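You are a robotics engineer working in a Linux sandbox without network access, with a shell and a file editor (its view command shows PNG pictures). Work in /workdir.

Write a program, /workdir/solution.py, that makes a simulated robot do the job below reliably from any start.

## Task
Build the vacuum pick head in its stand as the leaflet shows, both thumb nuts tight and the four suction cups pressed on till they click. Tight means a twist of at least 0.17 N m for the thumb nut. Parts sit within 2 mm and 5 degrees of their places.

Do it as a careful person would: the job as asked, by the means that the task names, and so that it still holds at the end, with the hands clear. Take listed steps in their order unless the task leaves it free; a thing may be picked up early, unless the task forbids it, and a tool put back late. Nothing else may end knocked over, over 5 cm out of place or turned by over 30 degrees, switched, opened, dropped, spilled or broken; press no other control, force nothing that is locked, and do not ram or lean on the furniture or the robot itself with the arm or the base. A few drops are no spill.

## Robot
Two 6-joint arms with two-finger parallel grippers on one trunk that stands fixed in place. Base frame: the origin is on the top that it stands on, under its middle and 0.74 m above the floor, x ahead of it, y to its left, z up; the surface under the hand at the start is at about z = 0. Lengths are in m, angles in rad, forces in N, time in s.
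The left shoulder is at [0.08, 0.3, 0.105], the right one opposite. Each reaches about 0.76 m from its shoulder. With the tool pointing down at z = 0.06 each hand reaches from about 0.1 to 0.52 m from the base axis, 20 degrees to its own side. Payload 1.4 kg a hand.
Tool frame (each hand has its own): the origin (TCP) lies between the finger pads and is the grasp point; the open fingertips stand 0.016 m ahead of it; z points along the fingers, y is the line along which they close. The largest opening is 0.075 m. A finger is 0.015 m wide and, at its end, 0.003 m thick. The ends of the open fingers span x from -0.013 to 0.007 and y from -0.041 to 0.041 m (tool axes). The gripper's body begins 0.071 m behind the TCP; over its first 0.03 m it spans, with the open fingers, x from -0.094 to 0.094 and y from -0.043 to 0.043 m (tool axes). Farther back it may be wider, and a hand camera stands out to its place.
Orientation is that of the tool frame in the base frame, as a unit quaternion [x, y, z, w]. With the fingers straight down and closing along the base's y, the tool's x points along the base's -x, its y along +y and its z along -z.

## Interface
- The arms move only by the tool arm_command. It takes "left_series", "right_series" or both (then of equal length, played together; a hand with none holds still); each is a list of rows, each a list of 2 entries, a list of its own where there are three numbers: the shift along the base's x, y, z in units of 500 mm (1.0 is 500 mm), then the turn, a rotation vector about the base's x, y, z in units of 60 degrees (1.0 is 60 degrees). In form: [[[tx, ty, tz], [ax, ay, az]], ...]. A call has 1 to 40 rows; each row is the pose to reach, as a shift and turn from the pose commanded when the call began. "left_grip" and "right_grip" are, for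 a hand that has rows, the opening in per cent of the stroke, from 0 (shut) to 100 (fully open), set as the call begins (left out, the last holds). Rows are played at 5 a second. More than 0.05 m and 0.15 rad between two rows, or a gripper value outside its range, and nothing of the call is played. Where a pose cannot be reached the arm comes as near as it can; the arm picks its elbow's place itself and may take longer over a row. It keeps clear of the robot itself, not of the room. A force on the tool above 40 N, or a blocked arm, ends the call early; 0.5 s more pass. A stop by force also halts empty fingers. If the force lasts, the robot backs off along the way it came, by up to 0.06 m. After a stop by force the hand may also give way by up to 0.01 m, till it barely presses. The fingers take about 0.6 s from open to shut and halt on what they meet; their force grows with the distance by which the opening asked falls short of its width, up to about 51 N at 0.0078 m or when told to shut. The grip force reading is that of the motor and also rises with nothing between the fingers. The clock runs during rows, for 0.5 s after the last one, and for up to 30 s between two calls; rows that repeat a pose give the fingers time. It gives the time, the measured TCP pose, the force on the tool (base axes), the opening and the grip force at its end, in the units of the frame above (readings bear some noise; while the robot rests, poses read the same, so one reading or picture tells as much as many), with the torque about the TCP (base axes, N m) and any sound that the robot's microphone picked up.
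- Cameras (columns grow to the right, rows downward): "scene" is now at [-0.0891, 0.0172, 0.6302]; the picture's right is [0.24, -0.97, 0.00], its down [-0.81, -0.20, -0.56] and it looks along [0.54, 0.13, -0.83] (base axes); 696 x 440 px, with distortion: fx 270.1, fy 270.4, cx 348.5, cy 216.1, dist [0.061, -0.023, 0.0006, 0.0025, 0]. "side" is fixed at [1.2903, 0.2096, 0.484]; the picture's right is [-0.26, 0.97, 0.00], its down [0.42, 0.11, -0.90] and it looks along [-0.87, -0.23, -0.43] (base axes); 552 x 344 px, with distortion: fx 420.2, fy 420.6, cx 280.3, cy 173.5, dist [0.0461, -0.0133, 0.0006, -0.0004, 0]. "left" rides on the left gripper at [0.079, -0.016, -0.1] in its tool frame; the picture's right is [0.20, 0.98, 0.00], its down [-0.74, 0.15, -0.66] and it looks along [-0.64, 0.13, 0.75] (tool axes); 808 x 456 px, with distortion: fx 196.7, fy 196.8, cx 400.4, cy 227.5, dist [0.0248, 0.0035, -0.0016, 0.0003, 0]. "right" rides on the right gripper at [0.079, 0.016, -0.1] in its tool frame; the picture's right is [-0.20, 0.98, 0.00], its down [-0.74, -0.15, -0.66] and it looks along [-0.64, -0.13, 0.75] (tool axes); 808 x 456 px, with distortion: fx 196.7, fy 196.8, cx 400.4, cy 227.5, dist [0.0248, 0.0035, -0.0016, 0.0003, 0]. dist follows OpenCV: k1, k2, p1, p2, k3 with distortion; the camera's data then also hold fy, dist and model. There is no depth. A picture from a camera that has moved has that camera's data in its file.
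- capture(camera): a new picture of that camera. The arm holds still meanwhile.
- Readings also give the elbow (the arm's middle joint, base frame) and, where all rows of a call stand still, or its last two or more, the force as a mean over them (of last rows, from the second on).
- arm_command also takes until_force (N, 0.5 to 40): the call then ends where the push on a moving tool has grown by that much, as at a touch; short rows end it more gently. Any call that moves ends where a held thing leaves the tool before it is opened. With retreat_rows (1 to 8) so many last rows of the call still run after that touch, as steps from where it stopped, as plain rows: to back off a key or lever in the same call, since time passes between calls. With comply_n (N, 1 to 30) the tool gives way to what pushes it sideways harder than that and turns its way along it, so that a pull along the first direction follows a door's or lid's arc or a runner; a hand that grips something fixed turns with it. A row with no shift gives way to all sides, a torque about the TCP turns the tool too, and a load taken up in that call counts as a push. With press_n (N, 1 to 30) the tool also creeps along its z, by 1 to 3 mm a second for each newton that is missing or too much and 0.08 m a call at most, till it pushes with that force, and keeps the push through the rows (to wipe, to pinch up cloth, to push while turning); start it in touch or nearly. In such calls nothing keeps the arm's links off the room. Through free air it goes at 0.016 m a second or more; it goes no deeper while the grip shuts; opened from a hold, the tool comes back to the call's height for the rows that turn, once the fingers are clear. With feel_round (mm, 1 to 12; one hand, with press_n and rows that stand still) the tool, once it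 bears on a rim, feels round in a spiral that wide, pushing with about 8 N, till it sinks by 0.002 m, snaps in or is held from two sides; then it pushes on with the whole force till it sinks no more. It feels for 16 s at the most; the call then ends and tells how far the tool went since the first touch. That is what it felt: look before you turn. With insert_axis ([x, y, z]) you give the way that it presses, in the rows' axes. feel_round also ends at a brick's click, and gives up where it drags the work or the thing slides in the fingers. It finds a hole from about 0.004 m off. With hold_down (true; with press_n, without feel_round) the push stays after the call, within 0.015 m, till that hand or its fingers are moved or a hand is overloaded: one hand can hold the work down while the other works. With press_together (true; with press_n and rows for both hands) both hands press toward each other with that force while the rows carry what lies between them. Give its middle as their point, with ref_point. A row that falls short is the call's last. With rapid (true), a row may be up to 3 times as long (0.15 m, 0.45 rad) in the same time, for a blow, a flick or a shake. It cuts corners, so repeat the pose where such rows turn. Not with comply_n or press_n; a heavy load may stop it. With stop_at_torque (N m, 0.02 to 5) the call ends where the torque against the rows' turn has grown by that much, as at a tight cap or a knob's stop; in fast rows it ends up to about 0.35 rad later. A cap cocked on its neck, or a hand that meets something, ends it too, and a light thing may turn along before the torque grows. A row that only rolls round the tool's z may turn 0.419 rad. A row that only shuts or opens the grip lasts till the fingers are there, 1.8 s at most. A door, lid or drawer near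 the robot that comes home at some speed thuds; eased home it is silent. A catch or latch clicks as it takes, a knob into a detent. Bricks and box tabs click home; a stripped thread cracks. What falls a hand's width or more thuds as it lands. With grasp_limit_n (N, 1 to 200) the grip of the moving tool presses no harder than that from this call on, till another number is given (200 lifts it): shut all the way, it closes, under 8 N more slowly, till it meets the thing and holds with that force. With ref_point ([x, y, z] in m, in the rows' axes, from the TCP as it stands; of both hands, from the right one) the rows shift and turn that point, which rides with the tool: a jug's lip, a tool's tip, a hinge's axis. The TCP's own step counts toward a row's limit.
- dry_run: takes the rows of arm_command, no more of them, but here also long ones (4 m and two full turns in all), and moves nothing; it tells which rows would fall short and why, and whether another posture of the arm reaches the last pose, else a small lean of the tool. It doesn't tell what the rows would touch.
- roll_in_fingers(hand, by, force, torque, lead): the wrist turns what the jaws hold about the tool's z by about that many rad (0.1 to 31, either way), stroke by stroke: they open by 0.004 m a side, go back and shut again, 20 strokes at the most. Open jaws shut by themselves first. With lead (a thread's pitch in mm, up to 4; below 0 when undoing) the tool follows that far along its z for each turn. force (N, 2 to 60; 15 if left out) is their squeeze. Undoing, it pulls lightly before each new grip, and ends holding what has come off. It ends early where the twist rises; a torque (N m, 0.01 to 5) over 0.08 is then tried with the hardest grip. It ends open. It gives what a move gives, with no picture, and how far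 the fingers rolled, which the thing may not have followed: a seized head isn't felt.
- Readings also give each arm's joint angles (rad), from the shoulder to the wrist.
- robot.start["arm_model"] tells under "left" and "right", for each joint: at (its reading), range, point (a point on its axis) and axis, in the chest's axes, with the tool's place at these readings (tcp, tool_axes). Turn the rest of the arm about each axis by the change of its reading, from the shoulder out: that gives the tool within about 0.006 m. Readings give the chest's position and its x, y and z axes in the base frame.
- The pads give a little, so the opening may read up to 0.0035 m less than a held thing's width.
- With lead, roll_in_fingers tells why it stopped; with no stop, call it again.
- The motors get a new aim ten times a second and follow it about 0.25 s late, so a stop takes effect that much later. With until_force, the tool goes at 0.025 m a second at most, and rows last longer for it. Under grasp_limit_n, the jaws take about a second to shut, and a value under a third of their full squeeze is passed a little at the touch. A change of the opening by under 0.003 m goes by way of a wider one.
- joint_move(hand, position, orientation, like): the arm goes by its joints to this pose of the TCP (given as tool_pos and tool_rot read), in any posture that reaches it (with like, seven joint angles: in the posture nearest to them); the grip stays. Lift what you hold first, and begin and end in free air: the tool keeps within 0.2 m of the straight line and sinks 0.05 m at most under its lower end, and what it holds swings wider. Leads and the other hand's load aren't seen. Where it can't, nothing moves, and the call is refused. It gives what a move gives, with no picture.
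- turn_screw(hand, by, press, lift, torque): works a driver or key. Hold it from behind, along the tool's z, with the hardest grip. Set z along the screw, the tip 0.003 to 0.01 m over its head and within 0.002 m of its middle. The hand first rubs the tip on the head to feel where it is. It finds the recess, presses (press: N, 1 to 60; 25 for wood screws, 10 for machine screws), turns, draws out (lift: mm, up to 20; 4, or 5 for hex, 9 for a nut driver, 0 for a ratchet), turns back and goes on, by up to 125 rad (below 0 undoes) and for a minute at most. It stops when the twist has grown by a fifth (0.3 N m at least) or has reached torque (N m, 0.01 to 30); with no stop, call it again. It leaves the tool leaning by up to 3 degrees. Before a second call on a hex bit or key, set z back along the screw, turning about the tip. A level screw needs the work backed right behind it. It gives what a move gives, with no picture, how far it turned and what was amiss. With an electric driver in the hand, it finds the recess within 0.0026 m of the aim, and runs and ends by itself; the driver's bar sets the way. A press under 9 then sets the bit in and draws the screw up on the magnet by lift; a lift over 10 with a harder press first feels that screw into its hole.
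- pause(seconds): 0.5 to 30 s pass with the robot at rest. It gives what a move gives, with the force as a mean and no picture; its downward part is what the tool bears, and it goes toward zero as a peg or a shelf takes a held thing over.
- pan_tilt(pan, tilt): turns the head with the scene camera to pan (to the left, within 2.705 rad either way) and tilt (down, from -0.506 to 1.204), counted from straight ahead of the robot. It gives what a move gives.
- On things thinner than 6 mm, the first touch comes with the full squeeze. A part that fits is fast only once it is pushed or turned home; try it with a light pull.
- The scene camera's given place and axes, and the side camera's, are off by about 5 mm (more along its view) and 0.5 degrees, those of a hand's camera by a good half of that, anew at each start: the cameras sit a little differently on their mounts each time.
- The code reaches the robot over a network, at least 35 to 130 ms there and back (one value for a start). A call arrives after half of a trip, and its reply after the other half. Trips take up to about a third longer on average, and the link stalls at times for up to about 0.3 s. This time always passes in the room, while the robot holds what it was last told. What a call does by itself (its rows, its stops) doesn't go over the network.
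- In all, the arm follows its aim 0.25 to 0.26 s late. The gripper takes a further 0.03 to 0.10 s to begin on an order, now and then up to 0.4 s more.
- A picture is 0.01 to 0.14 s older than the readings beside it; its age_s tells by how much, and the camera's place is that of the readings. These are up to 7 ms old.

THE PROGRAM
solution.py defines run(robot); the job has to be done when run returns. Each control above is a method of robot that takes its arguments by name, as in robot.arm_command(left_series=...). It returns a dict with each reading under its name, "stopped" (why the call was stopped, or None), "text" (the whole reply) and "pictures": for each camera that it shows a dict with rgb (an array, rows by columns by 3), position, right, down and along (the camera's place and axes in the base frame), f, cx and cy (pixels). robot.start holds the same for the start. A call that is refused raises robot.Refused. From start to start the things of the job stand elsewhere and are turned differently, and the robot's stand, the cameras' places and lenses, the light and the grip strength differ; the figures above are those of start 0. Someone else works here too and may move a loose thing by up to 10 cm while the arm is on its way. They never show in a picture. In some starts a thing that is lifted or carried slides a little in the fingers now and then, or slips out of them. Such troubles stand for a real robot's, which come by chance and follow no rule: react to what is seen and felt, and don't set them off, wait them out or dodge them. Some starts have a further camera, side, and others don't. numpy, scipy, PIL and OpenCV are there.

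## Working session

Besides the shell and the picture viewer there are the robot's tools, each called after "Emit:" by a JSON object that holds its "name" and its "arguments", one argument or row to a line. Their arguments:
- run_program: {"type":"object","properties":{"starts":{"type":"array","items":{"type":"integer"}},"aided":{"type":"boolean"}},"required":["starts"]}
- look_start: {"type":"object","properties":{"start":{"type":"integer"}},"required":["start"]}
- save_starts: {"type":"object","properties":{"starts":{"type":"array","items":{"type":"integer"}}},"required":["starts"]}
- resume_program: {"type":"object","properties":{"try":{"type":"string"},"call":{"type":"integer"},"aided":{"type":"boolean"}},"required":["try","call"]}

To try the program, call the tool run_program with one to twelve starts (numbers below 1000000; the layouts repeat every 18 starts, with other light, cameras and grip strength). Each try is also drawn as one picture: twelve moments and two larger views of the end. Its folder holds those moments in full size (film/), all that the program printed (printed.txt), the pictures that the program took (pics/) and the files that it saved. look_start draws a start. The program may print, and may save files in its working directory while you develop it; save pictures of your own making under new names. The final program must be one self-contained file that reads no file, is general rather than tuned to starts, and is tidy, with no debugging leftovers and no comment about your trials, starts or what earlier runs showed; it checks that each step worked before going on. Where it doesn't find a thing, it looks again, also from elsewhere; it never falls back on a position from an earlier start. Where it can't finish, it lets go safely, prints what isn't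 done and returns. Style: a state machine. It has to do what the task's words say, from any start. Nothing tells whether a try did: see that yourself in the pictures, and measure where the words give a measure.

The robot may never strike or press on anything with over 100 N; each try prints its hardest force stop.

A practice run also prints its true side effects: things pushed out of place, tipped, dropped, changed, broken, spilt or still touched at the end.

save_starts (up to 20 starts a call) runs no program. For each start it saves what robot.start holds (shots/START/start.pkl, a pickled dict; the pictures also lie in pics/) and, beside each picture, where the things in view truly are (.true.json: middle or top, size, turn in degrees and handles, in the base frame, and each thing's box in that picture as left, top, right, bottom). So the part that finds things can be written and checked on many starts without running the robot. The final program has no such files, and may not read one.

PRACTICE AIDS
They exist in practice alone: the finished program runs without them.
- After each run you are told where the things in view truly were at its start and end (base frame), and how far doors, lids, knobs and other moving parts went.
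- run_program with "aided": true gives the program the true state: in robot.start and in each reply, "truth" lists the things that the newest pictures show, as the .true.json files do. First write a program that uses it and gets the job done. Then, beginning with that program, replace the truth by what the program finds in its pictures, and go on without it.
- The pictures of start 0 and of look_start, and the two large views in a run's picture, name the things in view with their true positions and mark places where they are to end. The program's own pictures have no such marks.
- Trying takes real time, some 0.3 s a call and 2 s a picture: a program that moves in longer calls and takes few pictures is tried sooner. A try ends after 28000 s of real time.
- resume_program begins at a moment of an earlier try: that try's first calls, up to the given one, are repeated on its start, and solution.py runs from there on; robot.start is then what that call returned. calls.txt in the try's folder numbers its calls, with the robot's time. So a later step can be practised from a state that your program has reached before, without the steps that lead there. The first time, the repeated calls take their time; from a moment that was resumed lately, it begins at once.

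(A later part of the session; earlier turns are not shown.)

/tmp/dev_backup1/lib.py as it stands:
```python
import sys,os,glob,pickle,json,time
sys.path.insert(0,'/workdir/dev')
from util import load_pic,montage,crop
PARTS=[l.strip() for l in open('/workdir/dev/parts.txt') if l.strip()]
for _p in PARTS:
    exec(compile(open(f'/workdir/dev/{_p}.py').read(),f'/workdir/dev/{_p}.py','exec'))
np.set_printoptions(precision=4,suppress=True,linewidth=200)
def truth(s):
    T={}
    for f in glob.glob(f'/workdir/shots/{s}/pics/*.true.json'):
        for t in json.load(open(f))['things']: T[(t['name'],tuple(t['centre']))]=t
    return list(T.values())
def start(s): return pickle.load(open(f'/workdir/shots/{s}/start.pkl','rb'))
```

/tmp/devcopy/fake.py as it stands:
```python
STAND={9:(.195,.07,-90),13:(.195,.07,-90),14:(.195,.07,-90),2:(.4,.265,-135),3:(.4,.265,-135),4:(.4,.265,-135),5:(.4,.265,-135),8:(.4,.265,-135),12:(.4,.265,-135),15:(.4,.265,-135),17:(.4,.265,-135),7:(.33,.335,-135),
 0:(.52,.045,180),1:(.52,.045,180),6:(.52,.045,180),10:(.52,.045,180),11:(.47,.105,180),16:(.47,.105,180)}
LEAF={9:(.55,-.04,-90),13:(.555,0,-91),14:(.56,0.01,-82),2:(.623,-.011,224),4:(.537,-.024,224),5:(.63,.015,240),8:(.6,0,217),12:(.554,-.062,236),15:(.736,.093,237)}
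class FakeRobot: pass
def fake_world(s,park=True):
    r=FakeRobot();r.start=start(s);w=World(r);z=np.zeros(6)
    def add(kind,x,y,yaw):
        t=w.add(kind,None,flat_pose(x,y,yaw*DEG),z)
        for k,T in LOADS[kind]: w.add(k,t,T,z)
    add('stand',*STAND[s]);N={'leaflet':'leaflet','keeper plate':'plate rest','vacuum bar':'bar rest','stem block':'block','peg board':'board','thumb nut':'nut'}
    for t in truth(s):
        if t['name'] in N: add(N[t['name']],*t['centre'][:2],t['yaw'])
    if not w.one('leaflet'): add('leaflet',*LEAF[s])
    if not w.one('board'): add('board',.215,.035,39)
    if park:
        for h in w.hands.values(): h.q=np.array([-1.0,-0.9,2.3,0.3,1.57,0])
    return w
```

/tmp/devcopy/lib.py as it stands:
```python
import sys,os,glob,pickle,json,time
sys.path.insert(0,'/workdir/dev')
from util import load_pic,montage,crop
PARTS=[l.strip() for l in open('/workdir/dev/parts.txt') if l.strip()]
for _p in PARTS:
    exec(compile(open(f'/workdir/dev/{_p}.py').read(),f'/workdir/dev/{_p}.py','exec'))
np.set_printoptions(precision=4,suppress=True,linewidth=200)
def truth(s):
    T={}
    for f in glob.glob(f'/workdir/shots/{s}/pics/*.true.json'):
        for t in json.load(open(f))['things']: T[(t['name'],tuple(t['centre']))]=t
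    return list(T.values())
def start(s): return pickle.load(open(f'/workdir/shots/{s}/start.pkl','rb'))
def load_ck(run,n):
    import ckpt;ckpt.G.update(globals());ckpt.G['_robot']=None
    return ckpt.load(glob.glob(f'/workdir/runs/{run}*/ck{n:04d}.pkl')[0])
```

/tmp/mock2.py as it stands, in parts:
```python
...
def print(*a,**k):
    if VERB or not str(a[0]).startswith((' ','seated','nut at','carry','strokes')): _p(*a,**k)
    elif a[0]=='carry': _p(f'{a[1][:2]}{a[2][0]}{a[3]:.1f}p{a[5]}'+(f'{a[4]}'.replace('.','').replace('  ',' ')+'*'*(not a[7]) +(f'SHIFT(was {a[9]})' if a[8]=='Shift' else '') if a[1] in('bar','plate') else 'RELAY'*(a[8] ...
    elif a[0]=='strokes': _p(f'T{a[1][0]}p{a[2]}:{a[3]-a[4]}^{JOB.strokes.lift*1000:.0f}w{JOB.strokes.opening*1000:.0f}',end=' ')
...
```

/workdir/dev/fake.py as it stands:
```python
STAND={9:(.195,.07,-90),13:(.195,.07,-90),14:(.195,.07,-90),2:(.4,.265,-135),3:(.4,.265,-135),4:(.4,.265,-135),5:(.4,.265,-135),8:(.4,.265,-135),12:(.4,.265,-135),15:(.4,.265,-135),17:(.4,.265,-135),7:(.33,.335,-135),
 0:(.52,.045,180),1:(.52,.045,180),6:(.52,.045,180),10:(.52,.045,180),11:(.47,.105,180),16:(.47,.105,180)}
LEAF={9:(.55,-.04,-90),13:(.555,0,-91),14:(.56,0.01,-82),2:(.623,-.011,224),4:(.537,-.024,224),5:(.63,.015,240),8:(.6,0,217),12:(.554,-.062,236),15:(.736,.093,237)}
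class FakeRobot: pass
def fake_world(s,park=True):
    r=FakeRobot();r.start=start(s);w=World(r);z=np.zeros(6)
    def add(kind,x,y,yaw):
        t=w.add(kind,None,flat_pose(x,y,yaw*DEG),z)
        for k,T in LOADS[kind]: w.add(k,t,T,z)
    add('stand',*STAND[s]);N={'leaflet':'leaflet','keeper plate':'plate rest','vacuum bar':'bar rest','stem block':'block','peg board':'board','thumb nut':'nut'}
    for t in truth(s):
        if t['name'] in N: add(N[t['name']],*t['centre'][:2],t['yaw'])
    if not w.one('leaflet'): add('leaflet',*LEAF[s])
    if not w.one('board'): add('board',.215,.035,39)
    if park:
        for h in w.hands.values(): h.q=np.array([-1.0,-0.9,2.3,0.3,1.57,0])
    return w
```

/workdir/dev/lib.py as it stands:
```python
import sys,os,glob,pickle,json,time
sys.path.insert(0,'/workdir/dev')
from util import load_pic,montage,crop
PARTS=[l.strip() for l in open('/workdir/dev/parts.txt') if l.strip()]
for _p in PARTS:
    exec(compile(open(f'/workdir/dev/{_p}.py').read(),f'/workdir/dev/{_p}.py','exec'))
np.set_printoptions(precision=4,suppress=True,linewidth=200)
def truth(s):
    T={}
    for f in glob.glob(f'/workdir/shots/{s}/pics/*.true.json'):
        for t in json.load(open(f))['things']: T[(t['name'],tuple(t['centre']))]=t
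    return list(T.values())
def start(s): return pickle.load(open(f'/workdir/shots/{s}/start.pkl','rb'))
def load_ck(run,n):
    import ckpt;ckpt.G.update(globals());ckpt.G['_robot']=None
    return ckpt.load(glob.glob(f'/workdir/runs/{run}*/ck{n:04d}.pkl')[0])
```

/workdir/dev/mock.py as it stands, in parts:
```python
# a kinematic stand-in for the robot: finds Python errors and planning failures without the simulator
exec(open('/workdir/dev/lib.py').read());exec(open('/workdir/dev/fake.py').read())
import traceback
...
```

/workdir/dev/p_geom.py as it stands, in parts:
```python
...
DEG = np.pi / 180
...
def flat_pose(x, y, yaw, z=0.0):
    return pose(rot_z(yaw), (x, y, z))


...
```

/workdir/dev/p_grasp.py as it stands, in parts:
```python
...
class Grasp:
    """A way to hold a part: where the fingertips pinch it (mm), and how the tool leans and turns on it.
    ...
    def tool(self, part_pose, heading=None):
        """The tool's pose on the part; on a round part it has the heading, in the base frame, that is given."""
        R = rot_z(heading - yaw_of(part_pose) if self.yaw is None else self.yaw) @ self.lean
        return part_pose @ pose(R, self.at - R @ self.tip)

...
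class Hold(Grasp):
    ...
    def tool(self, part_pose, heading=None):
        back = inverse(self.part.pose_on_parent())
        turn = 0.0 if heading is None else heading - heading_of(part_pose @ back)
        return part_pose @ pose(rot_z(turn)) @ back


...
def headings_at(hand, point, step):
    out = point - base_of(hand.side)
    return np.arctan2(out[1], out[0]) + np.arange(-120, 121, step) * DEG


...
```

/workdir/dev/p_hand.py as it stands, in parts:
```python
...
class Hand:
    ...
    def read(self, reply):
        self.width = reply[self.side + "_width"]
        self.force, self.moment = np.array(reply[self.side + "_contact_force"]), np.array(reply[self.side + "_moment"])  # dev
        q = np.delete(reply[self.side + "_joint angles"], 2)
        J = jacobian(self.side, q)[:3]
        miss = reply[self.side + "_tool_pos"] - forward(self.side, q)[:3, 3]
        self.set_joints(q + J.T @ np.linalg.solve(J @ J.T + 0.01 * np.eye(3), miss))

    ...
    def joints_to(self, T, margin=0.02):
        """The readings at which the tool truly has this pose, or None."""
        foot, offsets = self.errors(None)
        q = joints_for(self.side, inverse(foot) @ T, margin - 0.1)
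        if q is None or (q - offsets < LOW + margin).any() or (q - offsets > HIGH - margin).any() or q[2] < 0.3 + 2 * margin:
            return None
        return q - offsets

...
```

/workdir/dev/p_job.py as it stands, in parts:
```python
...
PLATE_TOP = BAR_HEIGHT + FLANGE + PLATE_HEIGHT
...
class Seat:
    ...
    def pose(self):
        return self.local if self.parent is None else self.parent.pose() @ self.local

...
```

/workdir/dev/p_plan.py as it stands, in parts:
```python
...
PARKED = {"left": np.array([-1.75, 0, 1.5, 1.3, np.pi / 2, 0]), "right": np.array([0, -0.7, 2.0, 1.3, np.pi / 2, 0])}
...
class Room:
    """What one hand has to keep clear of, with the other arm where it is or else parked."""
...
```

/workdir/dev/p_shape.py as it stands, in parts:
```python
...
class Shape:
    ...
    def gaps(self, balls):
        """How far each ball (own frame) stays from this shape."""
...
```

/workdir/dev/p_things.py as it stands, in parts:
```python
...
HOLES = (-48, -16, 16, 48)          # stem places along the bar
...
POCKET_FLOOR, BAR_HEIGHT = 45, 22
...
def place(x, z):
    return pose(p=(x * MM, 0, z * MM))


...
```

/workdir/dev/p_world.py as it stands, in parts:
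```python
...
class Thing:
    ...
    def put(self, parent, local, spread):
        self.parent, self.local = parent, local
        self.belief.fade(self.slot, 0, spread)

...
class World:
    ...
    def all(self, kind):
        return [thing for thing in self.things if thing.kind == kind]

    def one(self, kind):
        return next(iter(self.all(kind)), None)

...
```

Emit:
{"name": "run_program", "arguments": {
  "starts": [278,279,282,283,284,285,287,288,289,290,291,292]
}}

```text
start 278: the program ran to its end; ended at 1167 s after 549 calls; force stops 0; side effects: none; picture: runs/035_start278/film.png
truly, at the start (base frame, m): vacuum bar middle [0.711, 0.381, 0.045], turned -130.0 degrees; keeper plate middle [0.507, 0.508, 0.018], turned -162.0 degrees; cup stem middle [0.42, 0.094, 0.036], turned -137.0 degrees; cup stem middle [0.383, 0.06, 0.036], turned -137.0 degrees; cup stem middle [0.346, 0.026, 0.036], turned -137.0 degrees; cup stem middle [0.31, -0.008, 0.036], turned -137.0 degrees; suction cup middle [0.279, 0.064, 0.021], turned -150.0 degrees; suction cup middle [0.235, 0.039, 0.021], turned -150.0 degrees; suction cup middle [0.192, 0.014, 0.021], turned -150.0 degrees; suction cup middle [0.149, -0.011, 0.021], turned -150.0 degrees; thumb nut middle [0.163, 0.203, 0.008], turned -60.0 degrees; thumb nut middle [0.113, 0.066, 0.008], turned -11.0 degrees; plate rest middle [0.507, 0.508, 0.007], turned -162.0 degrees; stem block middle [0.365, 0.043, 0.01], turned -137.0 degrees; bar rest middle [0.711, 0.381, 0.017], turned -130.0 degrees; peg board middle [0.214, 0.026, 0.008], turned -150.0 degrees
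truly, at the end (base frame, m): vacuum bar middle [0.399, 0.265, 0.056], turned -135.0 degrees; keeper plate middle [0.4, 0.265, 0.075], turned -135.0 degrees; cup stem middle [0.366, 0.232, 0.083], turned -79.0 degrees; cup stem middle [0.388, 0.254, 0.083], turned -58.0 degrees; cup stem middle [0.411, 0.276, 0.083], turned -46.0 degrees; cup stem middle [0.433, 0.299, 0.082], turned -84.0 degrees; suction cup middle [0.366, 0.232, 0.114], turned -64.0 degrees; suction cup middle [0.388, 0.254, 0.114], turned -49.0 degrees; suction cup middle [0.411, 0.276, 0.114], turned -36.0 degrees; suction cup middle [0.433, 0.299, 0.114], turned -74.0 degrees; thumb nut middle [0.337, 0.203, 0.087], turned 174.0 degrees; thumb nut middle [0.462, 0.327, 0.087], turned -8.0 degrees; peg board middle [0.214, 0.027, 0.008], turned -150.0 degrees; stem block middle [0.365, 0.043, 0.01], turned -137.0 degrees

start 279: the program ran to its end; ended at 1293 s after 570 calls; force stops 0; side effects: none; picture: runs/035_start279/film.png
truly, at the start (base frame, m): vacuum bar middle [0.377, 0.284, 0.045], turned -91.0 degrees; keeper plate middle [0.233, 0.31, 0.018], turned -93.0 degrees; cup stem middle [0.298, -0.146, 0.036], turned -81.0 degrees; cup stem middle [0.306, -0.196, 0.036], turned -81.0 degrees; cup stem middle [0.315, -0.245, 0.036], turned -81.0 degrees; cup stem middle [0.323, -0.294, 0.036], turned -81.0 degrees; suction cup middle [0.23, -0.203, 0.021], turned -101.0 degrees; suction cup middle [0.221, -0.252, 0.021], turned -101.0 degrees; suction cup middle [0.211, -0.301, 0.021], turned -101.0 degrees; suction cup middle [0.202, -0.35, 0.021], turned -101.0 degrees; thumb nut middle [0.136, -0.106, 0.008], turned 31.0 degrees; thumb nut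 middle [0.03, -0.183, 0.008], turned 2.0 degrees; bar rest middle [0.377, 0.284, 0.017], turned -91.0 degrees; stem block middle [0.31, -0.22, 0.01], turned -81.0 degrees; plate rest middle [0.233, 0.31, 0.007], turned -93.0 degrees; peg board middle [0.216, -0.277, 0.008], turned -101.0 degrees
truly, at the end (base frame, m): vacuum bar middle [0.195, 0.07, 0.056], turned 90.0 degrees; keeper plate middle [0.194, 0.07, 0.075], turned 90.0 degrees; cup stem middle [0.195, 0.023, 0.083], turned -27.0 degrees; cup stem middle [0.195, 0.054, 0.083], turned -15.0 degrees; cup stem middle [0.195, 0.086, 0.082], turned -10.0 degrees; cup stem middle [0.195, 0.118, 0.082], turned -12.0 degrees; suction cup middle [0.195, 0.023, 0.114], turned -4.0 degrees; suction cup middle [0.195, 0.054, 0.114], turned -98.0 degrees; suction cup middle [0.195, 0.086, 0.114], turned -120.0 degrees; suction cup middle [0.195, 0.118, 0.114], turned -100.0 degrees; thumb nut middle [0.195, -0.018, 0.087], turned 149.0 degrees; thumb nut middle [0.195, 0.158, 0.087], turned -108.0 degrees; peg board middle [0.215, -0.277, 0.008], turned -101.0 degrees; stem block middle [0.31, -0.22, 0.01], turned -81.0 degrees; plate rest middle [0.233, 0.31, 0.007], turned -93.0 degrees; leaflet middle [0.546, -0.041, 0.133], turned -88.0 degrees

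start 282: the program ran to its end; ended at 1131 s after 547 calls; force stops 0; side effects: none; picture: runs/035_start282/film.png
truly, at the start (base frame, m): vacuum bar middle [0.696, 0.339, 0.045], turned -122.0 degrees; keeper plate middle [0.448, 0.527, 0.018], turned -133.0 degrees; cup stem middle [0.406, 0.049, 0.036], turned -136.0 degrees; cup stem middle [0.37, 0.014, 0.036], turned -136.0 degrees; cup stem middle [0.334, -0.021, 0.036], turned -136.0 degrees; cup stem middle [0.298, -0.055, 0.036], turned -136.0 degrees; suction cup middle [0.279, 0.097, 0.021], turned -132.0 degrees; suction cup middle [0.246, 0.06, 0.021], turned -132.0 degrees; suction cup middle [0.212, 0.023, 0.021], turned -132.0 degrees; suction cup middle [0.178, -0.014, 0.021], turned -132.0 degrees; thumb nut middle [0.248, 0.168, 0.008], turned -31.0 degrees; thumb nut middle [0.162, 0.152, 0.008], turned -74.0 degrees; plate rest middle [0.448, 0.527, 0.007], turned -133.0 degrees; stem block middle [0.352, -0.003, 0.01], turned -136.0 degrees; bar rest middle [0.696, 0.339, 0.017], turned -122.0 degrees; peg board middle [0.229, 0.042, 0.008], turned -132.0 degrees
truly, at the end (base frame, m): vacuum bar middle [0.4, 0.266, 0.056], turned -135.0 degrees; keeper plate middle [0.399, 0.266, 0.075], turned -135.0 degrees; cup stem middle [0.366, 0.232, 0.083], turned -84.0 degrees; cup stem middle [0.388, 0.255, 0.083], turned -102.0 degrees; cup stem middle [0.411, 0.277, 0.083], turned -92.0 degrees; cup stem middle [0.433, 0.299, 0.082], turned -93.0 degrees; suction cup middle [0.366, 0.232, 0.114], turned -63.0 degrees; suction cup middle [0.388, 0.255, 0.114], turned -69.0 degrees; suction cup middle [0.411, 0.277, 0.114], turned -56.0 degrees; suction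 cup middle [0.433, 0.299, 0.114], turned -64.0 degrees; thumb nut middle [0.337, 0.203, 0.087], turned 1.0 degrees; thumb nut middle [0.462, 0.328, 0.087], turned -142.0 degrees; stem block middle [0.352, -0.002, 0.01], turned -136.0 degrees; peg board middle [0.229, 0.043, 0.008], turned -132.0 degrees; leaflet middle [0.551, -0.059, 0.133], turned -124.0 degrees

start 283: the program ran to its end; ended at 1423 s after 355 calls; force stops 0; side effects: none; picture: runs/035_start283/film.png
truly, at the start (base frame, m): vacuum bar middle [0.364, 0.275, 0.045], turned -92.0 degrees; keeper plate middle [0.203, 0.397, 0.018], turned -77.0 degrees; cup stem middle [0.344, -0.183, 0.036], turned -104.0 degrees; cup stem middle [0.332, -0.231, 0.036], turned -104.0 degrees; cup stem middle [0.319, -0.28, 0.036], turned -104.0 degrees; cup stem middle [0.307, -0.328, 0.036], turned -104.0 degrees; suction cup middle [0.232, -0.136, 0.021], turned -94.0 degrees; suction cup middle [0.228, -0.185, 0.021], turned -94.0 degrees; suction cup middle [0.224, -0.235, 0.021], turned -94.0 degrees; suction cup middle [0.22, -0.285, 0.021], turned -94.0 degrees; thumb nut middle [0.097, -0.138, 0.008], turned 13.0 degrees; thumb nut middle [0.031, -0.143, 0.008], turned 9.0 degrees; bar rest middle [0.364, 0.275, 0.017], turned -92.0 degrees; stem block middle [0.325, -0.255, 0.01], turned -104.0 degrees; peg board middle [0.226, -0.21, 0.008], turned -94.0 degrees; plate rest middle [0.203, 0.397, 0.007], turned -77.0 degrees
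truly, at the end (base frame, m): vacuum bar middle [0.195, 0.07, 0.056], turned 90.0 degrees; keeper plate middle [0.195, 0.07, 0.075], turned 90.0 degrees; cup stem middle [0.195, 0.023, 0.083], turned -38.0 degrees; cup stem middle [0.195, 0.054, 0.083], turned -29.0 degrees; cup stem middle [0.195, 0.086, 0.083], turned -27.0 degrees; cup stem middle [0.195, 0.118, 0.083], turned -14.0 degrees; suction cup middle [0.232, -0.136, 0.021], turned -94.0 degrees; suction cup middle [0.228, -0.185, 0.021], turned -94.0 degrees; suction cup middle [0.224, -0.235, 0.021], turned -94.0 degrees; suction cup middle [0.22, -0.285, 0.021], turned -94.0 degrees; thumb nut middle [0.071, -0.199, 0.008], turned 17.0 degrees; thumb nut middle [0.195, -0.018, 0.088], turned 126.0 degrees; peg board middle [0.226, -0.21, 0.008], turned -94.0 degrees; stem block middle [0.326, -0.256, 0.01], turned -104.0 degrees; plate rest middle [0.203, 0.397, 0.007], turned -77.0 degrees
approach: the nut isn't where it was thought to be
choose: no hand can carry the nut
choose: no hand can carry the nut
choose: no hand can carry the nut
choose: no hand can carry the nut
choose: no hand can carry the nut
choose: no hand can carry the nut
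choose: no hand can carry the nut
choose: no hand can carry the nut
choose: no hand can carry the nut
choose: no hand can carry the nut
Not done: 1 nut to fit, 4 cup to fit, 2 nut to tighten

start 284: the program ran to its end; ended at 1364 s after 602 calls; force stops 0; side effects: none; picture: runs/035_start284/film.png
truly, at the start (base frame, m): vacuum bar middle [0.347, 0.26, 0.045], turned -65.0 degrees; keeper plate middle [0.162, 0.366, 0.018], turned -96.0 degrees; cup stem middle [0.345, -0.126, 0.036], turned -74.0 degrees; cup stem middle [0.359, -0.174, 0.036], turned -74.0 degrees; cup stem middle [0.373, -0.222, 0.036], turned -74.0 degrees; cup stem middle [0.387, -0.27, 0.036], turned -74.0 degrees; suction cup middle [0.264, -0.13, 0.021], turned -96.0 degrees; suction cup middle [0.259, -0.179, 0.021], turned -96.0 degrees; suction cup middle [0.255, -0.229, 0.021], turned -96.0 degrees; suction cup middle [0.25, -0.279, 0.021], turned -96.0 degrees; thumb nut middle [0.085, -0.177, 0.008], turned 4.0 degrees; thumb nut middle [0.169, -0.29, 0.008], turned 1.0 degrees; bar rest middle [0.347, 0.26, 0.017], turned -65.0 degrees; stem block middle [0.366, -0.198, 0.01], turned -74.0 degrees; peg board middle [0.257, -0.204, 0.008], turned -96.0 degrees; plate rest middle [0.162, 0.366, 0.007], turned -96.0 degrees
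truly, at the end (base frame, m): vacuum bar middle [0.195, 0.07, 0.056], turned -90.0 degrees; keeper plate middle [0.194, 0.07, 0.075], turned 90.0 degrees; cup stem middle [0.195, 0.023, 0.083], turned -12.0 degrees; cup stem middle [0.195, 0.055, 0.083], turned -8.0 degrees; cup stem middle [0.195, 0.086, 0.083], turned -10.0 degrees; cup stem middle [0.195, 0.118, 0.082], turned -15.0 degrees; suction cup middle [0.195, 0.023, 0.114], turned -48.0 degrees; suction cup middle [0.195, 0.055, 0.114], turned -27.0 degrees; suction cup middle [0.195, 0.086, 0.114], turned -94.0 degrees; suction cup middle [0.195, 0.118, 0.114], turned -88.0 degrees; thumb nut middle [0.195, 0.158, 0.087], turned -58.0 degrees; thumb nut middle [0.195, -0.018, 0.087], turned 90.0 degrees; peg board middle [0.257, -0.204, 0.008], turned -96.0 degrees; stem block middle [0.366, -0.198, 0.01], turned -74.0 degrees; plate rest middle [0.162, 0.366, 0.007], turned -96.0 degrees

start 285: the program ran to its end; ended at 1308 s after 667 calls; force stops 0; side effects: none; picture: runs/035_start285/film.png
truly, at the start (base frame, m): vacuum bar middle [0.689, 0.465, 0.045], turned -154.0 degrees; keeper plate middle [0.526, 0.577, 0.018], turned -125.0 degrees; cup stem middle [0.43, 0.033, 0.036], turned -155.0 degrees; cup stem middle [0.384, 0.012, 0.036], turned -155.0 degrees; cup stem middle [0.339, -0.009, 0.036], turned -155.0 degrees; cup stem middle [0.294, -0.03, 0.036], turned -155.0 degrees; suction cup middle [0.256, 0.045, 0.021], turned -150.0 degrees; suction cup middle [0.212, 0.02, 0.021], turned -150.0 degrees; suction cup middle [0.169, -0.005, 0.021], turned -150.0 degrees; suction cup middle [0.126, -0.03, 0.021], turned -150.0 degrees; thumb nut middle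 [0.299, 0.125, 0.008], turned -44.0 degrees; thumb nut middle [0.072, 0.054, 0.008], turned -30.0 degrees; stem block middle [0.362, 0.002, 0.01], turned -155.0 degrees; plate rest middle [0.526, 0.577, 0.007], turned -125.0 degrees; bar rest middle [0.689, 0.465, 0.017], turned -154.0 degrees; peg board middle [0.191, 0.007, 0.008], turned -150.0 degrees
truly, at the end (base frame, m): vacuum bar middle [0.399, 0.265, 0.056], turned -135.0 degrees; keeper plate middle [0.4, 0.265, 0.075], turned -135.0 degrees; cup stem middle [0.365, 0.232, 0.082], turned -123.0 degrees; cup stem middle [0.388, 0.254, 0.083], turned -113.0 degrees; cup stem middle [0.41, 0.276, 0.082], turned -102.0 degrees; cup stem middle [0.433, 0.299, 0.083], turned -102.0 degrees; suction cup middle [0.365, 0.232, 0.114], turned -142.0 degrees; suction cup middle [0.388, 0.254, 0.114], turned -68.0 degrees; suction cup middle [0.41, 0.276, 0.114], turned -65.0 degrees; suction cup middle [0.433, 0.299, 0.114], turned -82.0 degrees; thumb nut middle [0.337, 0.203, 0.087], turned -153.0 degrees; thumb nut middle [0.462, 0.327, 0.087], turned 117.0 degrees; peg board middle [0.191, 0.009, 0.008], turned -150.0 degrees; stem block middle [0.362, 0.002, 0.01], turned -155.0 degrees
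insert: the cup doesn't go into its seat

start 287: the program ran to its end; ended at 1216 s after 551 calls; force stops 0; side effects: none; picture: runs/035_start287/film.png
truly, at the start (base frame, m): vacuum bar middle [0.738, 0.375, 0.045], turned -111.0 degrees; keeper plate middle [0.429, 0.504, 0.018], turned -111.0 degrees; cup stem middle [0.365, 0.064, 0.036], turned -116.0 degrees; cup stem middle [0.344, 0.019, 0.036], turned -116.0 degrees; cup stem middle [0.322, -0.026, 0.036], turned -116.0 degrees; cup stem middle [0.3, -0.07, 0.036], turned -116.0 degrees; suction cup middle [0.283, 0.091, 0.021], turned -132.0 degrees; suction cup middle [0.249, 0.054, 0.021], turned -132.0 degrees; suction cup middle [0.216, 0.017, 0.021], turned -132.0 degrees; suction cup middle [0.183, -0.02, 0.021], turned -132.0 degrees; thumb nut middle [0.2, 0.107, 0.008], turned -85.0 degrees; thumb nut middle [0.172, 0.197, 0.008], turned -36.0 degrees; plate rest middle [0.429, 0.504, 0.007], turned -111.0 degrees; stem block middle [0.333, -0.003, 0.01], turned -116.0 degrees; peg board middle [0.233, 0.035, 0.008], turned -132.0 degrees; leaflet middle [0.578, -0.074, 0.133], turned -119.0 degrees
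truly, at the end (base frame, m): vacuum bar middle [0.4, 0.265, 0.056], turned -135.0 degrees; keeper plate middle [0.399, 0.266, 0.075], turned -135.0 degrees; cup stem middle [0.366, 0.232, 0.083], turned -41.0 degrees; cup stem middle [0.388, 0.254, 0.083], turned -30.0 degrees; cup stem middle [0.411, 0.277, 0.083], turned -28.0 degrees; cup stem middle [0.433, 0.299, 0.082], turned -58.0 degrees; suction cup middle [0.366, 0.232, 0.114], turned -51.0 degrees; suction cup middle [0.388, 0.254, 0.114], turned -38.0 degrees; suction cup middle [0.411, 0.277, 0.114], turned -35.0 degrees; suction cup middle [0.433, 0.299, 0.114], turned -62.0 degrees; thumb nut middle [0.337, 0.203, 0.087], turned 32.0 degrees; thumb nut middle [0.462, 0.327, 0.087], turned -107.0 degrees; stem block middle [0.333, -0.003, 0.01], turned -116.0 degrees; peg board middle [0.232, 0.036, 0.008], turned -132.0 degrees; leaflet middle [0.578, -0.074, 0.133], turned -119.0 degrees

start 288: the program ran to its end; ended at 1716 s after 733 calls; force stops 0; side effects: none; picture: runs/035_start288/film.png
truly, at the start (base frame, m): vacuum bar middle [0.77, 0.018, 0.045], turned -180.0 degrees; keeper plate middle [0.71, 0.205, 0.018], turned -144.0 degrees; cup stem middle [0.291, -0.096, 0.036], turned -160.0 degrees; cup stem middle [0.244, -0.113, 0.036], turned -160.0 degrees; cup stem middle [0.197, -0.13, 0.036], turned -160.0 degrees; cup stem middle [0.15, -0.147, 0.036], turned -160.0 degrees; suction cup middle [0.274, 0.011, 0.021], turned -167.0 degrees; suction cup middle [0.226, -0.001, 0.021], turned -167.0 degrees; suction cup middle [0.177, -0.012, 0.021], turned -167.0 degrees; suction cup middle [0.128, -0.023, 0.021], turned -167.0 degrees; thumb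 nut middle [0.312, 0.145, 0.008], turned -114.0 degrees; thumb nut middle [0.208, 0.099, 0.008], turned -52.0 degrees; stem block middle [0.221, -0.121, 0.01], turned -160.0 degrees; leaflet middle [0.595, -0.322, 0.133], turned 180.0 degrees; peg board middle [0.201, -0.006, 0.008], turned -167.0 degrees; plate rest middle [0.71, 0.205, 0.007], turned -144.0 degrees
truly, at the end (base frame, m): vacuum bar middle [0.52, 0.055, 0.056], turned 180.0 degrees; keeper plate middle [0.521, 0.056, 0.075], turned 180.0 degrees; cup stem middle [0.473, 0.055, 0.083], turned -123.0 degrees; cup stem middle [0.504, 0.055, 0.083], turned -124.0 degrees; cup stem middle [0.536, 0.055, 0.083], turned -115.0 degrees; cup stem middle [0.568, 0.055, 0.082], turned -97.0 degrees; suction cup middle [0.473, 0.055, 0.114], turned -134.0 degrees; suction cup middle [0.504, 0.055, 0.114], turned -123.0 degrees; suction cup middle [0.568, 0.055, 0.114], turned -122.0 degrees; suction cup middle [0.536, 0.055, 0.114], turned -85.0 degrees; thumb nut middle [0.432, 0.055, 0.087], turned -65.0 degrees; thumb nut middle [0.608, 0.055, 0.087], turned -59.0 degrees; stem block middle [0.221, -0.121, 0.01], turned -160.0 degrees; peg board middle [0.199, -0.005, 0.008], turned -167.0 degrees; leaflet middle [0.595, -0.322, 0.133], turned 180.0 degrees

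start 289: the program ran to its end; ended at 1674 s after 722 calls; force stops 0; side effects: none; picture: runs/035_start289/film.png
truly, at the start (base frame, m): vacuum bar middle [0.727, -0.02, 0.045], turned -165.0 degrees; keeper plate middle [0.807, 0.17, 0.018], turned -160.0 degrees; cup stem middle [0.254, -0.093, 0.036], turned -150.0 degrees; cup stem middle [0.211, -0.118, 0.036], turned -150.0 degrees; cup stem middle [0.167, -0.143, 0.036], turned -150.0 degrees; cup stem middle [0.124, -0.168, 0.036], turned -150.0 degrees; suction cup middle [0.335, 0.034, 0.021], turned -173.0 degrees; suction cup middle [0.285, 0.027, 0.021], turned -173.0 degrees; suction cup middle [0.236, 0.021, 0.021], turned -173.0 degrees; suction cup middle [0.186, 0.014, 0.021], turned -173.0 degrees; thumb nut middle [0.291, 0.145, 0.008], turned -79.0 degrees; thumb nut middle [0.244, 0.209, 0.008], turned -55.0 degrees; leaflet middle [0.621, -0.266, 0.133], turned 174.0 degrees; peg board middle [0.26, 0.024, 0.008], turned -173.0 degrees; stem block middle [0.189, -0.13, 0.01], turned -150.0 degrees; plate rest middle [0.807, 0.17, 0.007], turned -160.0 degrees
truly, at the end (base frame, m): vacuum bar middle [0.52, 0.055, 0.056], turned 180.0 degrees; keeper plate middle [0.52, 0.056, 0.075], turned 180.0 degrees; cup stem middle [0.504, 0.055, 0.083], turned -110.0 degrees; cup stem middle [0.536, 0.055, 0.083], turned -105.0 degrees; cup stem middle [0.568, 0.055, 0.082], turned -102.0 degrees; cup stem middle [0.472, 0.055, 0.083], turned -44.0 degrees; suction cup middle [0.472, 0.055, 0.114], turned -159.0 degrees; suction cup middle [0.504, 0.055, 0.114], turned -151.0 degrees; suction cup middle [0.536, 0.055, 0.114], turned -141.0 degrees; suction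 cup middle [0.568, 0.055, 0.114], turned -130.0 degrees; thumb nut middle [0.432, 0.055, 0.087], turned -109.0 degrees; thumb nut middle [0.608, 0.055, 0.087], turned -58.0 degrees; stem block middle [0.189, -0.129, 0.01], turned -150.0 degrees; peg board middle [0.26, 0.027, 0.008], turned -173.0 degrees; leaflet middle [0.621, -0.266, 0.133], turned 174.0 degrees
approach: the plate isn't where it was thought to be

start 290: the program ran to its end; ended at 1611 s after 768 calls; force stops 0; side effects: none; picture: runs/035_start290/film.png
truly, at the start (base frame, m): vacuum bar middle [0.7, 0.446, 0.045], turned -152.0 degrees; keeper plate middle [0.6, 0.55, 0.018], turned -97.0 degrees; cup stem middle [0.368, 0.058, 0.036], turned -120.0 degrees; cup stem middle [0.343, 0.014, 0.036], turned -120.0 degrees; cup stem middle [0.318, -0.029, 0.036], turned -120.0 degrees; cup stem middle [0.293, -0.072, 0.036], turned -120.0 degrees; suction cup middle [0.31, 0.102, 0.021], turned -137.0 degrees; suction cup middle [0.274, 0.067, 0.021], turned -137.0 degrees; suction cup middle [0.237, 0.033, 0.021], turned -137.0 degrees; suction cup middle [0.201, -0.001, 0.021], turned -137.0 degrees; thumb nut middle [0.122, 0.228, 0.008], turned -36.0 degrees; thumb nut middle [0.137, -0.027, 0.008], turned -67.0 degrees; peg board middle [0.255, 0.05, 0.008], turned -137.0 degrees; stem block middle [0.331, -0.007, 0.01], turned -120.0 degrees; plate rest middle [0.6, 0.55, 0.007], turned -97.0 degrees; bar rest middle [0.7, 0.446, 0.017], turned -152.0 degrees
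truly, at the end (base frame, m): vacuum bar middle [0.4, 0.265, 0.056], turned -135.0 degrees; keeper plate middle [0.399, 0.266, 0.075], turned -135.0 degrees; cup stem middle [0.366, 0.232, 0.083], turned -44.0 degrees; cup stem middle [0.388, 0.254, 0.083], turned -34.0 degrees; cup stem middle [0.41, 0.276, 0.083], turned -32.0 degrees; cup stem middle [0.433, 0.299, 0.082], turned -62.0 degrees; suction cup middle [0.366, 0.232, 0.114], turned -144.0 degrees; suction cup middle [0.388, 0.254, 0.114], turned -59.0 degrees; suction cup middle [0.41, 0.276, 0.114], turned -44.0 degrees; suction cup middle [0.433, 0.299, 0.114], turned -72.0 degrees; thumb nut middle [0.462, 0.327, 0.087], turned 4.0 degrees; thumb nut middle [0.337, 0.203, 0.087], turned 6.0 degrees; stem block middle [0.33, -0.006, 0.01], turned -120.0 degrees; peg board middle [0.252, 0.054, 0.008], turned -137.0 degrees
insert: the cup doesn't go into its seat

start 291: the program ran to its end; ended at 1212 s after 548 calls; force stops 0; side effects: none; picture: runs/035_start291/film.png
truly, at the start (base frame, m): vacuum bar middle [0.654, 0.398, 0.045], turned -149.0 degrees; keeper plate middle [0.521, 0.525, 0.018], turned -113.0 degrees; cup stem middle [0.388, 0.082, 0.036], turned -118.0 degrees; cup stem middle [0.365, 0.038, 0.036], turned -118.0 degrees; cup stem middle [0.341, -0.006, 0.036], turned -118.0 degrees; cup stem middle [0.318, -0.051, 0.036], turned -118.0 degrees; suction cup middle [0.27, 0.085, 0.021], turned -141.0 degrees; suction cup middle [0.231, 0.053, 0.021], turned -141.0 degrees; suction cup middle [0.193, 0.021, 0.021], turned -141.0 degrees; suction cup middle [0.154, -0.01, 0.021], turned -141.0 degrees; thumb nut middle [0.13, 0.152, 0.008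], turned -64.0 degrees; thumb nut middle [0.048, 0.134, 0.008], turned -30.0 degrees; plate rest middle [0.521, 0.525, 0.007], turned -113.0 degrees; bar rest middle [0.654, 0.398, 0.017], turned -149.0 degrees; stem block middle [0.353, 0.016, 0.01], turned -118.0 degrees; leaflet middle [0.639, 0.064, 0.133], turned -135.0 degrees
truly, at the end (base frame, m): vacuum bar middle [0.4, 0.265, 0.056], turned -135.0 degrees; keeper plate middle [0.399, 0.266, 0.075], turned -135.0 degrees; cup stem middle [0.366, 0.232, 0.083], turned -48.0 degrees; cup stem middle [0.388, 0.254, 0.083], turned -35.0 degrees; cup stem middle [0.411, 0.277, 0.083], turned -34.0 degrees; cup stem middle [0.433, 0.299, 0.082], turned -64.0 degrees; suction cup middle [0.366, 0.232, 0.114], turned -59.0 degrees; suction cup middle [0.388, 0.254, 0.114], turned -42.0 degrees; suction cup middle [0.411, 0.277, 0.114], turned -40.0 degrees; suction cup middle [0.433, 0.299, 0.114], turned -67.0 degrees; thumb nut middle [0.462, 0.327, 0.087], turned -93.0 degrees; thumb nut middle [0.337, 0.203, 0.087], turned 15.0 degrees; peg board middle [0.21, 0.038, 0.008], turned -140.0 degrees; stem block middle [0.353, 0.016, 0.01], turned -118.0 degrees

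start 292: the program ran to its end; ended at 1121 s after 528 calls; force stops 0; side effects: none; picture: runs/035_start292/film.png
truly, at the start (base frame, m): vacuum bar middle [0.629, 0.34, 0.045], turned -159.0 degrees; keeper plate middle [0.496, 0.544, 0.018], turned -156.0 degrees; cup stem middle [0.379, 0.061, 0.036], turned -140.0 degrees; cup stem middle [0.341, 0.029, 0.036], turned -140.0 degrees; cup stem middle [0.303, -0.004, 0.036], turned -140.0 degrees; cup stem middle [0.264, -0.036, 0.036], turned -140.0 degrees; suction cup middle [0.278, 0.124, 0.021], turned -124.0 degrees; suction cup middle [0.25, 0.082, 0.021], turned -124.0 degrees; suction cup middle [0.223, 0.041, 0.021], turned -124.0 degrees; suction cup middle [0.195, -0.001, 0.021], turned -124.0 degrees; thumb nut middle [0.217, 0.183, 0.008], turned -81.0 degrees; thumb nut middle [0.048, 0.138, 0.008], turned -29.0 degrees; bar rest middle [0.629, 0.34, 0.017], turned -159.0 degrees; plate rest middle [0.496, 0.544, 0.007], turned -156.0 degrees; peg board middle [0.237, 0.062, 0.008], turned -124.0 degrees; stem block middle [0.322, 0.013, 0.01], turned -140.0 degrees
truly, at the end (base frame, m): vacuum bar middle [0.399, 0.265, 0.056], turned -135.0 degrees; keeper plate middle [0.399, 0.265, 0.075], turned -135.0 degrees; cup stem middle [0.366, 0.232, 0.083], turned -106.0 degrees; cup stem middle [0.388, 0.254, 0.083], turned -55.0 degrees; cup stem middle [0.411, 0.276, 0.083], turned -63.0 degrees; cup stem middle [0.433, 0.299, 0.082], turned -93.0 degrees; suction cup middle [0.366, 0.232, 0.114], turned -59.0 degrees; suction cup middle [0.388, 0.254, 0.114], turned -43.0 degrees; suction cup middle [0.411, 0.276, 0.114], turned -29.0 degrees; suction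 cup middle [0.433, 0.299, 0.114], turned -58.0 degrees; thumb nut middle [0.462, 0.327, 0.087], turned -174.0 degrees; thumb nut middle [0.337, 0.203, 0.087], turned 17.0 degrees; stem block middle [0.322, 0.012, 0.01], turned -140.0 degrees; peg board middle [0.236, 0.063, 0.008], turned -123.0 degrees
```

View /workdir/runs/035_start283/film.png

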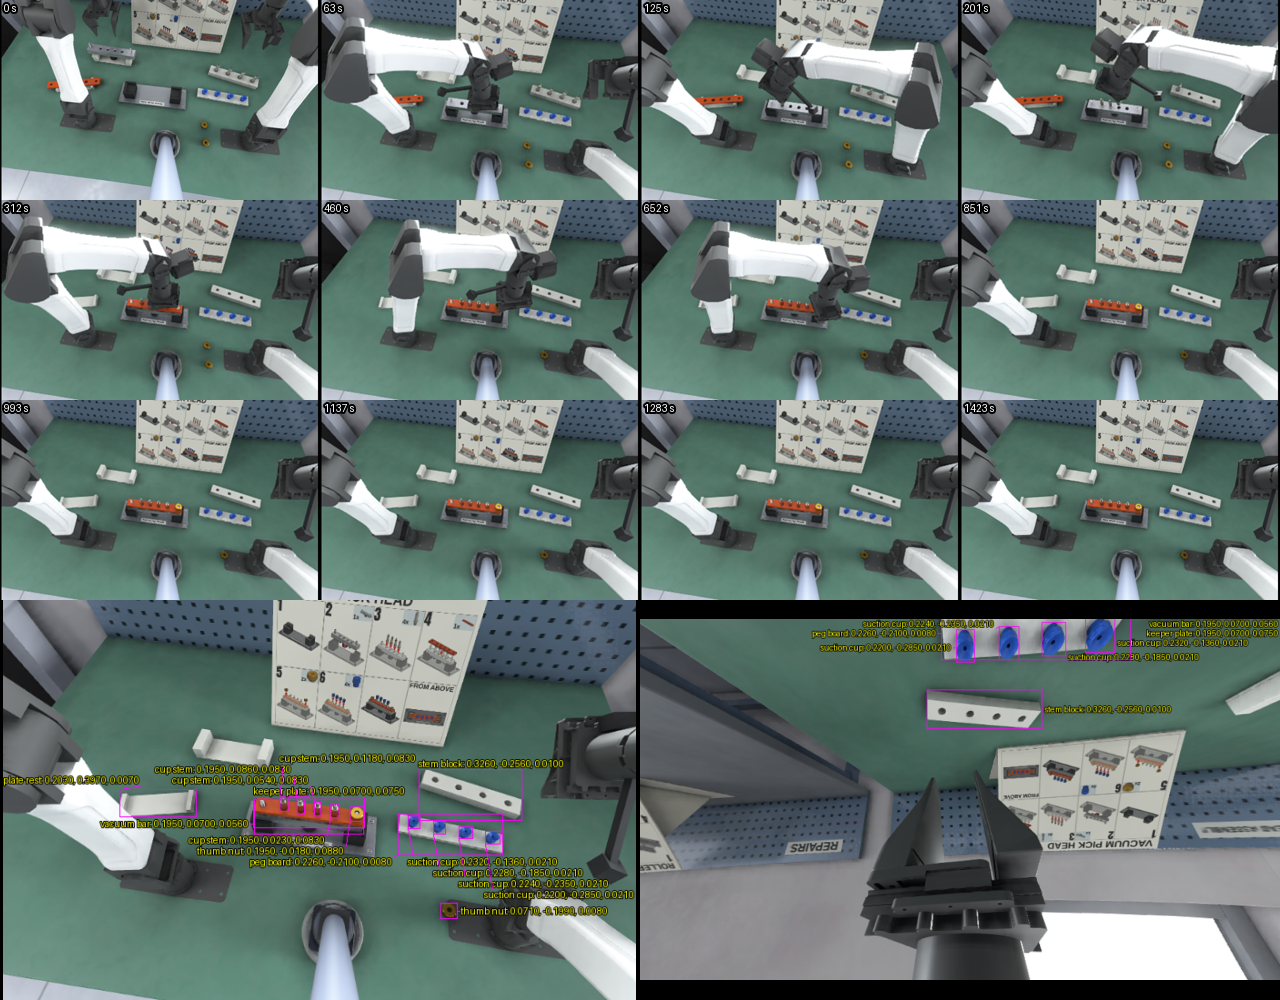

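```bash
cd /workdir/dev; sed -n '/^def gripper_balls/,$p' p_arm.py; grep -n "BALLS =" -A3 p_arm.py | head -30; grep -n "nut\b.*\[" ../runs/032_start189/trace.txt | tail -2 | cut -c1-200; tail -28 ../runs/035_start283/calls.txt | cut -c1-110
```

```text
def gripper_balls(side, width):
    fingers = FINGER_BALLS + (0, width / 2, 0, 0)
    return np.vstack([np.hstack([fingers, fingers * (1, -1, 1, 1)]).reshape(-1, 4), BODY_BALLS * (1, SIDE[side], 1, 1)])


def balls_along(a, b, radius, count):
    return np.c_[np.linspace(a, b, count), np.full(count, radius)]


def moved_balls(T, balls):
    return np.c_[apply(T, balls[:, :3]), balls[:, 3]]


def arm_balls(side, q, width):
    """Balls that fill the foot and upper arm, the forearm, and the gripper."""
    shoulder, elbow, wrist, centre, T = chain(side, q)
    foot = balls_along(base_of(side) + 0.02 * UP, base_of(side) + 0.09 * UP, 0.045, 3)
    upper = np.vstack([foot, balls_along(shoulder, elbow, 0.04, 7)])
    fore = np.vstack([balls_along(elbow, wrist, 0.045, 7), balls_along(wrist, centre, 0.038, 3)])
    return upper, fore, moved_balls(T, gripper_balls(side, width))


MAST_BALLS = np.vstack([balls_along((0, 0, 0), (0, 0, 0.02), 0.05, 2), balls_along((0, 0, 0.03), (-0.16, 0, 0.55), 0.028, 16)])


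def gap_between(balls, others):
    return (cdist(balls[:, :3], others[:, :3]) - balls[:, 3:] - others[:, 3]).min()


def rods(*specs):
    """Balls that fill rods, each given by its two ends and its radius in millimetres."""
    return MM * np.vstack([balls_along(a, b, radius, int(norm(np.subtract(a, b)) / 15) + 2) for a, b, radius in specs])


# The shapes by which the robot keeps its gripper from the arms' feet and from the mast.
GUARDED_GRIPPER = rods(*[((3, 16 * s, 11), (2.5, 43 * s, -67), 20.5) for s in (-1, 1)], ((-5, -21.5, 15), (-5, 21.5, 15), 16.5),
                       *[((-18, 20 * s, -6), (-68, 43 * s, -70), 22) for s in (-1, 1)], ((-92, 40, -64), (-76, -37, -44), 19.5),
                       ((-108, -20, -126), (91, 19, -110), 25), ((-32, 32, -69), (-37, -9, -195), 31.5))
GUARDED_BODY = rods(*[((61, y - 71, 41), (61, y + 71, 41), 29.5) for y in (-300, 300)], ((0, 0, 29), (0, 0, 30), 39.5),
                    *[((60, y, 91), (60, y, 134), 49) for y in (-300, 300)], ((34, 0, 0), (-163, 0, 500), 12))


def freedom(side, q):
    """How far the arm is from the postures that the robot refuses: near its body, or with the wrist over the arm's foot."""
    _, elbow, wrist, centre, T = chain(side, q)
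    arm = np.vstack([moved_balls(T, GUARDED_GRIPPER * (1, SIDE[side], 1, 1)), balls_along(elbow, wrist, 0.04, 10)])
    return min(gap_between(arm, GUARDED_BODY), (centre - base_of(side)) @ rot_z(SIDE[side] * q[0])[:, 0] - 0.04)
85:FINGER_BALLS = MM * np.array([
86-    (5.5, 1, 14.5, 1.5), (-2, 1, 14.5, 1.5), (4.5, 2, 6, 2.5), (-2, 2, 6, 2), (-9, 2, 6, 2), (4, 3, -4, 3), (-7, 3, -4, 3),
87-    (-18, 3, -4, 3), (3.5, 4, -15, 4.5), (-11, 4, -15, 4.5), (-26, 4, -15, 4.5), (1, 7, -28, 8), (-17, 7, -28, 8),
88-    (-35, 5, -27, 7), (-46, 6, -40, 8), (-3, 11, -46, 13), (-26, 10, -46, 13), (-62, 8, -54, 11), (-84, 8, -59, 12)])
89:BODY_BALLS = MM * np.array(
90-    [(x, y, -76, 19) for x in (-80, -56, -31, -6) for y in (-30, 0, 30)] + [(-46, 0, z, 36) for z in (-112, -140, -168)]
91-    + [(-84, 0, -98, 17), (5, 3, -112, 9), (25, 7, -110, 9), (45, 10, -108, 9), (63, 13, -106, 9), (84, 17, -106, 16)])
92:FINGERTIP_BALLS = 22        # so many of the gripper's balls are those of the fingers' ends
93-
94-
95-def gripper_balls(side, width):
--
117:MAST_BALLS = np.vstack([balls_along((0, 0, 0), (0, 0, 0.02), 0.05, 2), balls_along((0, 0, 0.03), (-0.16, 0, 0.55), 0.028, 16)])
118-
119-
120-def gap_between(balls, others):
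663:carry nut left 3.83 [0. 0. 6.] 45 1.2 True Carry 3.8
669:      sees nut s0.19 at[200.3 827.1 0.0] up[0.0 0.0] yaw0.0 x[0.0 -0.0 -0.0 0.0 0.0 0.0] true[188 -5 78] yaw-166.0 tilt48 err[12.3 832.1 -70.0]
328 923.2 s capture
329 958.5 s arm_command
330 958.6 s capture
331 992.7 s arm_command
332 992.8 s capture
333 1027.9 s arm_command
334 1028.0 s capture
335 1064.2 s arm_command
336 1064.3 s capture
337 1101.1 s arm_command
338 1101.2 s capture
339 1137.4 s arm_command
340 1137.5 s capture
341 1174.4 s arm_command
342 1174.5 s capture
343 1210.7 s arm_command
344 1210.8 s capture
345 1247.7 s arm_command
346 1247.8 s capture
347 1283.4 s arm_command
348 1283.5 s capture
349 1319.9 s arm_command
350 1320.1 s capture
351 1354.4 s arm_command
352 1354.5 s capture
353 1391.3 s arm_command
354 1391.4 s capture
355 1422.8 s arm_command
```

```bash
cd /workdir/dev; export OMP_NUM_THREADS=1; cat > /tmp/t3.py <<'EOF'
exec(open('/workdir/dev/lib.py').read());exec(open('/workdir/dev/fake.py').read())
w=fake_world(13); nut=min(w.all('nut'),key=lambda n:n.pose()[0,3]); o=[n for n in w.all('nut') if n is not nut][0]
bar=w.one('bar'); bar.put(w.one('stand'),place(0,POCKET_FLOOR),np.zeros(6)); o.put(bar,place(88,PLATE_TOP),np.zeros(6))
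for s,x in zip(w.all('stem'),HOLES): s.put(bar,place(x,BAR_HEIGHT),np.zeros(6))
for h in w.hands.values(): h.q=PARKED[h.side].copy()
for p in ((.071,-.199),(.071,-.194),(.071,-.189),(.071,-.18)):
  nut.local=flat_pose(*p,0)
  for hand in w.hands.values():
    room=Room(hand,but=[nut],parked=True); R=[]
    for pitch,z in product(np.r_[-35:80:5]*DEG,(4,6,9,13)):
        g=Grasp((0,0,z),24,pitch)
        for h in headings_at(hand,nut.pose()[:3,3],5):
            q=hand.joints_to(g.tool(nut.pose(),h),0.02)
            if q is not None:
                G=room.gaps(q,0.036); R.append((min(G[0],G[1],G[2]-.0075,G[3]),round(pitch/DEG),z,round(h/DEG),(G*1000).round(1)))
    R.sort(key=lambda r:-r[0]); print(p,hand.side,[r[1:] for r in R[:2]])
EOF
timeout 200 python3 /tmp/t3.py
```

```text
(0.071, -0.199) left [(55, 4, -109, array([  2.3,  -7.4,  48.5, -11.2])), (55, 6, -109, array([  4.3,  -5.4,  48.3, -11.5]))]
(0.071, -0.199) right [(-30, 4, 74, array([ 1.6, 13.7, 10.5, -3.8])), (-35, 4, 74, array([ 1.7,  4.4, 17.1, -3.9]))]
(0.071, -0.194) left [(55, 4, -104, array([ 2.3, -7.4, 36.4, -7.7])), (55, 4, -109, array([ 2.3, -7.4, 48.2, -7.8]))]
(0.071, -0.194) right [(-30, 4, 74, array([ 1.6, 13.7, 14.6, -0.1])), (-35, 4, 74, array([ 1.7,  4.4, 19.9, -0.2]))]
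(0.071, -0.189) left [(55, 9, -104, array([ 7.3, -2.4, 33.8, -3.6])), (55, 9, -109, array([ 7.3, -2.4, 45.8, -4.5]))]
(0.071, -0.189) right [(-25, 6, 74, array([ 3.5, 21.6, 11.7,  2. ])), (-30, 6, 74, array([ 3.6, 15.7, 18.9,  1.8]))]
(0.071, -0.18) left [(50, 6, -104, array([ 4. ,  6.9, 29.9,  2.1])), (50, 4, -104, array([ 2. ,  4.9, 29.9,  2.3]))]
(0.071, -0.18) right [(-35, 9, 80, array([ 6.7,  9.4, 19.5,  7.2])), (-35, 9, 75, array([ 6.7,  9.4, 26.9,  6.6]))]
```

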